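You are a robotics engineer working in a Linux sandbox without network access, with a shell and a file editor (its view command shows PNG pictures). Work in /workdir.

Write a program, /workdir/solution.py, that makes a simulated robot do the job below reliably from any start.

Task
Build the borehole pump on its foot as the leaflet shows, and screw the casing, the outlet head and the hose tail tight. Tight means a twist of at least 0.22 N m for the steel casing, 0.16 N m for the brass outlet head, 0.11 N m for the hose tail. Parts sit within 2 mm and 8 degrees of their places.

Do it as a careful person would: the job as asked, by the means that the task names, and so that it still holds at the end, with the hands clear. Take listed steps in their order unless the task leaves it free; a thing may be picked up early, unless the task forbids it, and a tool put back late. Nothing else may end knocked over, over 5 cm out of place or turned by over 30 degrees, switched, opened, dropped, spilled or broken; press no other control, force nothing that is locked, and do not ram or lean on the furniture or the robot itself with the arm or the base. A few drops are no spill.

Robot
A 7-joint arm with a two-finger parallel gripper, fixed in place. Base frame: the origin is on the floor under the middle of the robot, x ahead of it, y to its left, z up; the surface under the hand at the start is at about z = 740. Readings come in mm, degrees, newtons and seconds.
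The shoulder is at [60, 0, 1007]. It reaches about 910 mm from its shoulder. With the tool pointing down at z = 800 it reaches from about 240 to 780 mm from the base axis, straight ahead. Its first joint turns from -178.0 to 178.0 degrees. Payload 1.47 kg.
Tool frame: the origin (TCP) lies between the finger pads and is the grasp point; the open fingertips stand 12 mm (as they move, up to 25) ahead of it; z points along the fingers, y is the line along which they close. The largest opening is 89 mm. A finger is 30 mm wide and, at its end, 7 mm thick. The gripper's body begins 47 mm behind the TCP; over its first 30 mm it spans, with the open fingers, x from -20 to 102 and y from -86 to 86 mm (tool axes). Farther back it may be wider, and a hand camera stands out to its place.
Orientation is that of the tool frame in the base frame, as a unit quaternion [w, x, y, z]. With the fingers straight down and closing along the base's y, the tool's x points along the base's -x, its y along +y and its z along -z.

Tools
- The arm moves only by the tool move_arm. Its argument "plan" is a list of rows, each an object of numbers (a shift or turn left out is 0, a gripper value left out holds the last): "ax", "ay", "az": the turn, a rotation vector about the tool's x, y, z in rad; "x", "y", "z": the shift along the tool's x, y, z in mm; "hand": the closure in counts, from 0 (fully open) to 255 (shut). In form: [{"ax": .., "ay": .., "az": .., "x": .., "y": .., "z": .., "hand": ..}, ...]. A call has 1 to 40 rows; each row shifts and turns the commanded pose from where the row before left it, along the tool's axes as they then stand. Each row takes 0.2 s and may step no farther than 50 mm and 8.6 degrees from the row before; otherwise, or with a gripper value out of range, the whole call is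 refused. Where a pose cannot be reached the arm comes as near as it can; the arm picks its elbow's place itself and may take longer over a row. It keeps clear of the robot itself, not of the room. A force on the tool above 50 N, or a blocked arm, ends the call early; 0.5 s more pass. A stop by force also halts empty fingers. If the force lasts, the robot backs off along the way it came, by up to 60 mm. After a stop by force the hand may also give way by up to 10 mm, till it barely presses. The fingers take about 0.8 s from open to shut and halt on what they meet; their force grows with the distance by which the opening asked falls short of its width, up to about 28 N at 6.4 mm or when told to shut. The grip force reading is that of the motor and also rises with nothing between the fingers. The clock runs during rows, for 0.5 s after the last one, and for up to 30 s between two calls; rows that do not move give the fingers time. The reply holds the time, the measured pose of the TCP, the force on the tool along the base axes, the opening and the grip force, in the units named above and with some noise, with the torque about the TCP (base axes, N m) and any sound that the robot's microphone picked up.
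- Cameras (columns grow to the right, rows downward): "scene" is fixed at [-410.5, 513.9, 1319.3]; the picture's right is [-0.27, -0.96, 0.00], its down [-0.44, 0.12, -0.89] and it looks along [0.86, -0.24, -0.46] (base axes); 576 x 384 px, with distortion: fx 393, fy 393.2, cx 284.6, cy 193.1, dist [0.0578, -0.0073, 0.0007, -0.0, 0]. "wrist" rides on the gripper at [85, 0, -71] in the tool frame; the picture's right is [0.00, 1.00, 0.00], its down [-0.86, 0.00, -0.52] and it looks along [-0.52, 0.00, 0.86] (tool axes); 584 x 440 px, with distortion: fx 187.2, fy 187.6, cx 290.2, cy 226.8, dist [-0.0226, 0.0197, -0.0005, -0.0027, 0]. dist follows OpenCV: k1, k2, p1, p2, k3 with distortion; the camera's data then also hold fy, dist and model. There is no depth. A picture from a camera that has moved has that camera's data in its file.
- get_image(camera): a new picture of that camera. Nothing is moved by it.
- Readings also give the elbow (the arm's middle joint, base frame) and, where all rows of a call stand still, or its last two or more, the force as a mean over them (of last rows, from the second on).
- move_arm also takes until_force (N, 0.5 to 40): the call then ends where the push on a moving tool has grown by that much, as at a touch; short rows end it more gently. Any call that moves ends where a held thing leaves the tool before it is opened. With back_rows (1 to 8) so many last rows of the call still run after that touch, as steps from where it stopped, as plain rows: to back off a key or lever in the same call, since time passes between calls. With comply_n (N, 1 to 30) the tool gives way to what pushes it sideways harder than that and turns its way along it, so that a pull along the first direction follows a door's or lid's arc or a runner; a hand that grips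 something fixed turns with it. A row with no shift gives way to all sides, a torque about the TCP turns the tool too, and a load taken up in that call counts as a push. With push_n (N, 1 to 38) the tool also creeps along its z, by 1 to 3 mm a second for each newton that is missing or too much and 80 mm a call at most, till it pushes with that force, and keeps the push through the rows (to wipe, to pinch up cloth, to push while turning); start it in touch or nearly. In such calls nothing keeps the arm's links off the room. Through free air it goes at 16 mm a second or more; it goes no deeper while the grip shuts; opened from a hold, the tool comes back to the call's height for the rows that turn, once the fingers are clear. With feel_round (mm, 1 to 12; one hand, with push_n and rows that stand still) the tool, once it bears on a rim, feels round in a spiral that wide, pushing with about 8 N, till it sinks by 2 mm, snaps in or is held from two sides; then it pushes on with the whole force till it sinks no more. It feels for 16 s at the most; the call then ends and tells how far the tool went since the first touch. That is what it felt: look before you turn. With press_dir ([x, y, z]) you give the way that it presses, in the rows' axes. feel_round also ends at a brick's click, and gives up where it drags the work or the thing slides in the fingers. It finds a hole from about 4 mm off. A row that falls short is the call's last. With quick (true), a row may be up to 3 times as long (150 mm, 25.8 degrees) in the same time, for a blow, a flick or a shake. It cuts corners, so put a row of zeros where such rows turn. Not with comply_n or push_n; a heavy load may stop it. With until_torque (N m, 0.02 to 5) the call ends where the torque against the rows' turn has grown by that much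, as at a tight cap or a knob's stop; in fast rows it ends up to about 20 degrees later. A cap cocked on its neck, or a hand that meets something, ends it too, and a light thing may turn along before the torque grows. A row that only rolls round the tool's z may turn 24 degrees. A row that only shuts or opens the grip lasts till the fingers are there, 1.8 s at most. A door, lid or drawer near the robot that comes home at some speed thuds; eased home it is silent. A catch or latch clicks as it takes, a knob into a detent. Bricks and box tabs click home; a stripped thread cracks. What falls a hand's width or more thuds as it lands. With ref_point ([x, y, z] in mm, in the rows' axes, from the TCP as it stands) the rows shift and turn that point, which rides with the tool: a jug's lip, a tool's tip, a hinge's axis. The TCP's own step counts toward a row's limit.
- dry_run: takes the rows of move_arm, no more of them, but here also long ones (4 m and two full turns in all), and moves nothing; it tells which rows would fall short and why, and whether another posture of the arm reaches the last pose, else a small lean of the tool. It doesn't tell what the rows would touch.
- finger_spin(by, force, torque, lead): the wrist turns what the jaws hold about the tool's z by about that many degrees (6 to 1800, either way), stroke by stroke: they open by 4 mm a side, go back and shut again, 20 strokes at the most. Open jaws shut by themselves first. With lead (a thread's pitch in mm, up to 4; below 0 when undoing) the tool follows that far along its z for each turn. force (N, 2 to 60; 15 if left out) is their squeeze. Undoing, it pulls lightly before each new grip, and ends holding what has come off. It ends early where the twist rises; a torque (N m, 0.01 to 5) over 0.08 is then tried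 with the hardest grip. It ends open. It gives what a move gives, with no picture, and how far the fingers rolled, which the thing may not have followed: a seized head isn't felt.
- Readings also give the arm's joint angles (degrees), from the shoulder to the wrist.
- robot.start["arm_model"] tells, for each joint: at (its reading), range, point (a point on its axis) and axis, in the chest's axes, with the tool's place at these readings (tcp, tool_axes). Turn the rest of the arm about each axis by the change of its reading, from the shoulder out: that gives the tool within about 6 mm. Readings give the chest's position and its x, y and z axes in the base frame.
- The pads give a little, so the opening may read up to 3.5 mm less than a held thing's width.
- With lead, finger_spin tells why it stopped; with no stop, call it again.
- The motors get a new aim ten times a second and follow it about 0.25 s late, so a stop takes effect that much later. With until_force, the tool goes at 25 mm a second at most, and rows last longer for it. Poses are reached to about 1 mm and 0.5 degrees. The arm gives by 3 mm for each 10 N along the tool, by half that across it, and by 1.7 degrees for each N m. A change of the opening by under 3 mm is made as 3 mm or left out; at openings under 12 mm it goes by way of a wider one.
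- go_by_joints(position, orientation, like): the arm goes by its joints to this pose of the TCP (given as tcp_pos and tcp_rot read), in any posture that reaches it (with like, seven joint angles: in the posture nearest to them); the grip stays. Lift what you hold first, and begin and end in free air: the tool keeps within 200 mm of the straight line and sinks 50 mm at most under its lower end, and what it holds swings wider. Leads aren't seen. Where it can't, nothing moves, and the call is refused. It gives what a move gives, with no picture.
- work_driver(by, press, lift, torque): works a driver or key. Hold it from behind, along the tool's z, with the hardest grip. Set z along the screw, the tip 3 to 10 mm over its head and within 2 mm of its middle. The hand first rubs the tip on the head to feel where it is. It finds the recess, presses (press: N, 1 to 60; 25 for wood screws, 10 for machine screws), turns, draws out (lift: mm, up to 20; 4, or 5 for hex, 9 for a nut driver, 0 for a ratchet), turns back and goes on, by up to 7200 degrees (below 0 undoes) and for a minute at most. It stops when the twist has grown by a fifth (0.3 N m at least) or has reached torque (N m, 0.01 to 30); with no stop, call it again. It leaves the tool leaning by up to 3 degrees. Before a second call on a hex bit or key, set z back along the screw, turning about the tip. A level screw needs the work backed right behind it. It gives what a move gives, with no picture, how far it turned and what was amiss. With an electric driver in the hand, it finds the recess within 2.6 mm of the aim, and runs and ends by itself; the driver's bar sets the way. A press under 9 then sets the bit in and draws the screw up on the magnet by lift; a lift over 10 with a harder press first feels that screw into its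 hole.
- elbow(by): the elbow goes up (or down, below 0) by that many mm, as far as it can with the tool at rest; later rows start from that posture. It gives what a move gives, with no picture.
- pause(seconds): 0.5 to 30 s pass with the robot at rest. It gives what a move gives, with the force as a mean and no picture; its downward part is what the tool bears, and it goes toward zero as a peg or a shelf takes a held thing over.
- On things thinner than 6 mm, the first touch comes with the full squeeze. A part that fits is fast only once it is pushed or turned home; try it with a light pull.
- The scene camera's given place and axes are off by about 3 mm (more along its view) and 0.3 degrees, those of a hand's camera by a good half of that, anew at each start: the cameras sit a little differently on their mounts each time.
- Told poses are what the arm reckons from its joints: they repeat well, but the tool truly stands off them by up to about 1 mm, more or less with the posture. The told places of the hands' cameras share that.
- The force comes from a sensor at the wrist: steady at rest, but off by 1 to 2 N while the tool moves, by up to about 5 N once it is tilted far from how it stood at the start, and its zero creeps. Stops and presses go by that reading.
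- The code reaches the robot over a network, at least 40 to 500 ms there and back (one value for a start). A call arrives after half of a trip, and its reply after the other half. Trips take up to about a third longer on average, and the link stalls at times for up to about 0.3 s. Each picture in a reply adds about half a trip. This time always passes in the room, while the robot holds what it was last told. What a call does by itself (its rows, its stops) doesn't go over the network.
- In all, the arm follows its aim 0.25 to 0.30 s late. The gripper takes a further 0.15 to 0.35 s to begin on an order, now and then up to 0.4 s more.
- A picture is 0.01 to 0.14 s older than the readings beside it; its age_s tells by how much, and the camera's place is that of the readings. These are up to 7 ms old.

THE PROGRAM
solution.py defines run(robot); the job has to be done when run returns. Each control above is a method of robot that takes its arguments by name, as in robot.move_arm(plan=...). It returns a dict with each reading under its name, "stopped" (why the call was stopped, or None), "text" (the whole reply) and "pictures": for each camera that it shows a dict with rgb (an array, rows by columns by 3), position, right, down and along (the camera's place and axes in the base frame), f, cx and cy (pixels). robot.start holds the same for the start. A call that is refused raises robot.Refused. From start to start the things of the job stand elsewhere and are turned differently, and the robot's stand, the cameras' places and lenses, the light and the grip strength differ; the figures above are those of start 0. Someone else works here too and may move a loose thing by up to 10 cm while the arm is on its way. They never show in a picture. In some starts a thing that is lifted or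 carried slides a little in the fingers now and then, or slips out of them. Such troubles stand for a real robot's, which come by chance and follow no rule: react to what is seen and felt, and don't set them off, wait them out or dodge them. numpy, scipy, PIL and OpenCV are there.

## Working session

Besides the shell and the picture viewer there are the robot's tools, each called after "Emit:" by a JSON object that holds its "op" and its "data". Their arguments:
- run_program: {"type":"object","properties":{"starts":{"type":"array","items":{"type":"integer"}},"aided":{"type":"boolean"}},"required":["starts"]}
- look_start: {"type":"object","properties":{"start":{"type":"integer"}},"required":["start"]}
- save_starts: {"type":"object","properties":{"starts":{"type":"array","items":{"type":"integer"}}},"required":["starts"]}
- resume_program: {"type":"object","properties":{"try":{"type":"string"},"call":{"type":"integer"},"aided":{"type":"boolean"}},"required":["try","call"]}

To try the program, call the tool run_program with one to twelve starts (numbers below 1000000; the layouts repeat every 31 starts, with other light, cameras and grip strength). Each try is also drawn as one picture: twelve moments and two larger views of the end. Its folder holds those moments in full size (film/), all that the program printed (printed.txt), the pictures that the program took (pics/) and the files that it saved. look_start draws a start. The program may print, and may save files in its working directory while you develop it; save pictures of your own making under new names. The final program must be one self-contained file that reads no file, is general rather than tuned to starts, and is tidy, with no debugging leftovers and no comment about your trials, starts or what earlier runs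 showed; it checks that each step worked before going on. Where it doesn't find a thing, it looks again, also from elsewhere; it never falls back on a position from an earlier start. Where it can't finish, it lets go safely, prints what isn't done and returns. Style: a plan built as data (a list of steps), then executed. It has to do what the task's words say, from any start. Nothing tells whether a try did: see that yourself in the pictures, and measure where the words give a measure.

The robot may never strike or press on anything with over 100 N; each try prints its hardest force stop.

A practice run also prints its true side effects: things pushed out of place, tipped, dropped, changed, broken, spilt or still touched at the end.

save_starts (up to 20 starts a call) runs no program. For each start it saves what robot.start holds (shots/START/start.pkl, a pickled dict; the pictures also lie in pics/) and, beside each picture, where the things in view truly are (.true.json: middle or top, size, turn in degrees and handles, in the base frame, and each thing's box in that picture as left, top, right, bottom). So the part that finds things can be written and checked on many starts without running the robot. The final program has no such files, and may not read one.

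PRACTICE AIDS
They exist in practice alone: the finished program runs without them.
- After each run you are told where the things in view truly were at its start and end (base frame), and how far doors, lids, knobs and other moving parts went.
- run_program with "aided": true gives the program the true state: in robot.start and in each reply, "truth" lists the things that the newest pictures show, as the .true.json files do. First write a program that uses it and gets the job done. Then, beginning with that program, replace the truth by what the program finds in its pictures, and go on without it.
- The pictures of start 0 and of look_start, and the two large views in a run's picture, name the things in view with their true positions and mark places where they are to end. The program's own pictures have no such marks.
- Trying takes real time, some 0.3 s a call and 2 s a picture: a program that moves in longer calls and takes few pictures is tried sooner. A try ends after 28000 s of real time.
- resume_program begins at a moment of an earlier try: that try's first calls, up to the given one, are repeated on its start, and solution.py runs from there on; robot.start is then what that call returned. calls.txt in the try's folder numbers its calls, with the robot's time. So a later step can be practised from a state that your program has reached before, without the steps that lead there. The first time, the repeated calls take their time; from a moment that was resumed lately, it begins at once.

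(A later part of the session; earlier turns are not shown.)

View /workdir/tmp/a.png

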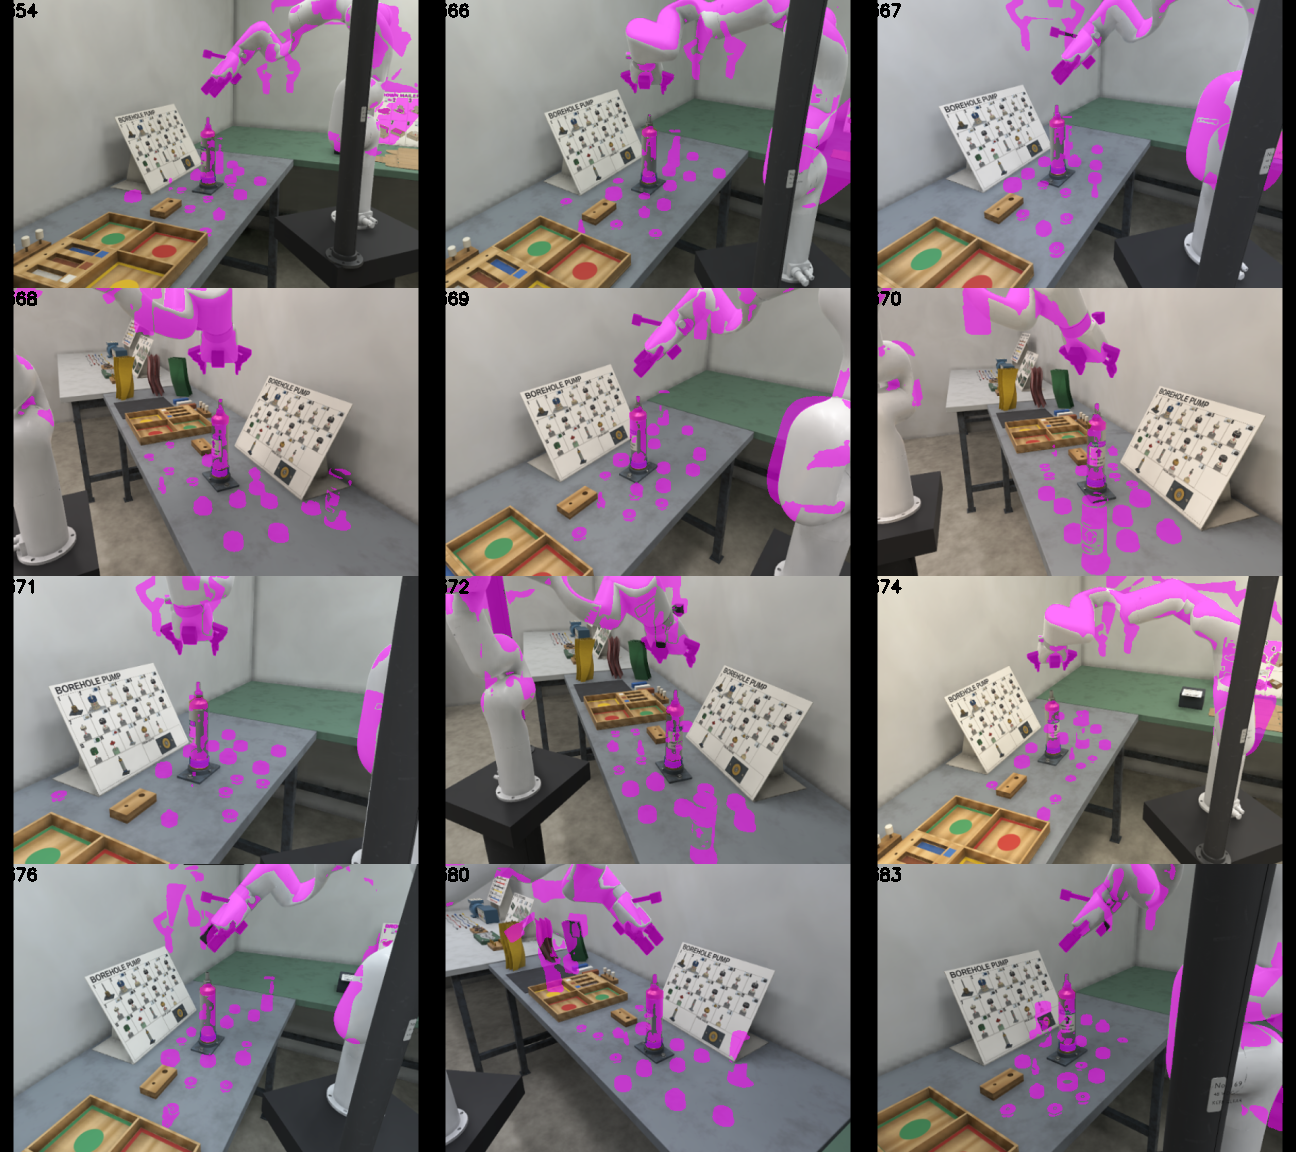

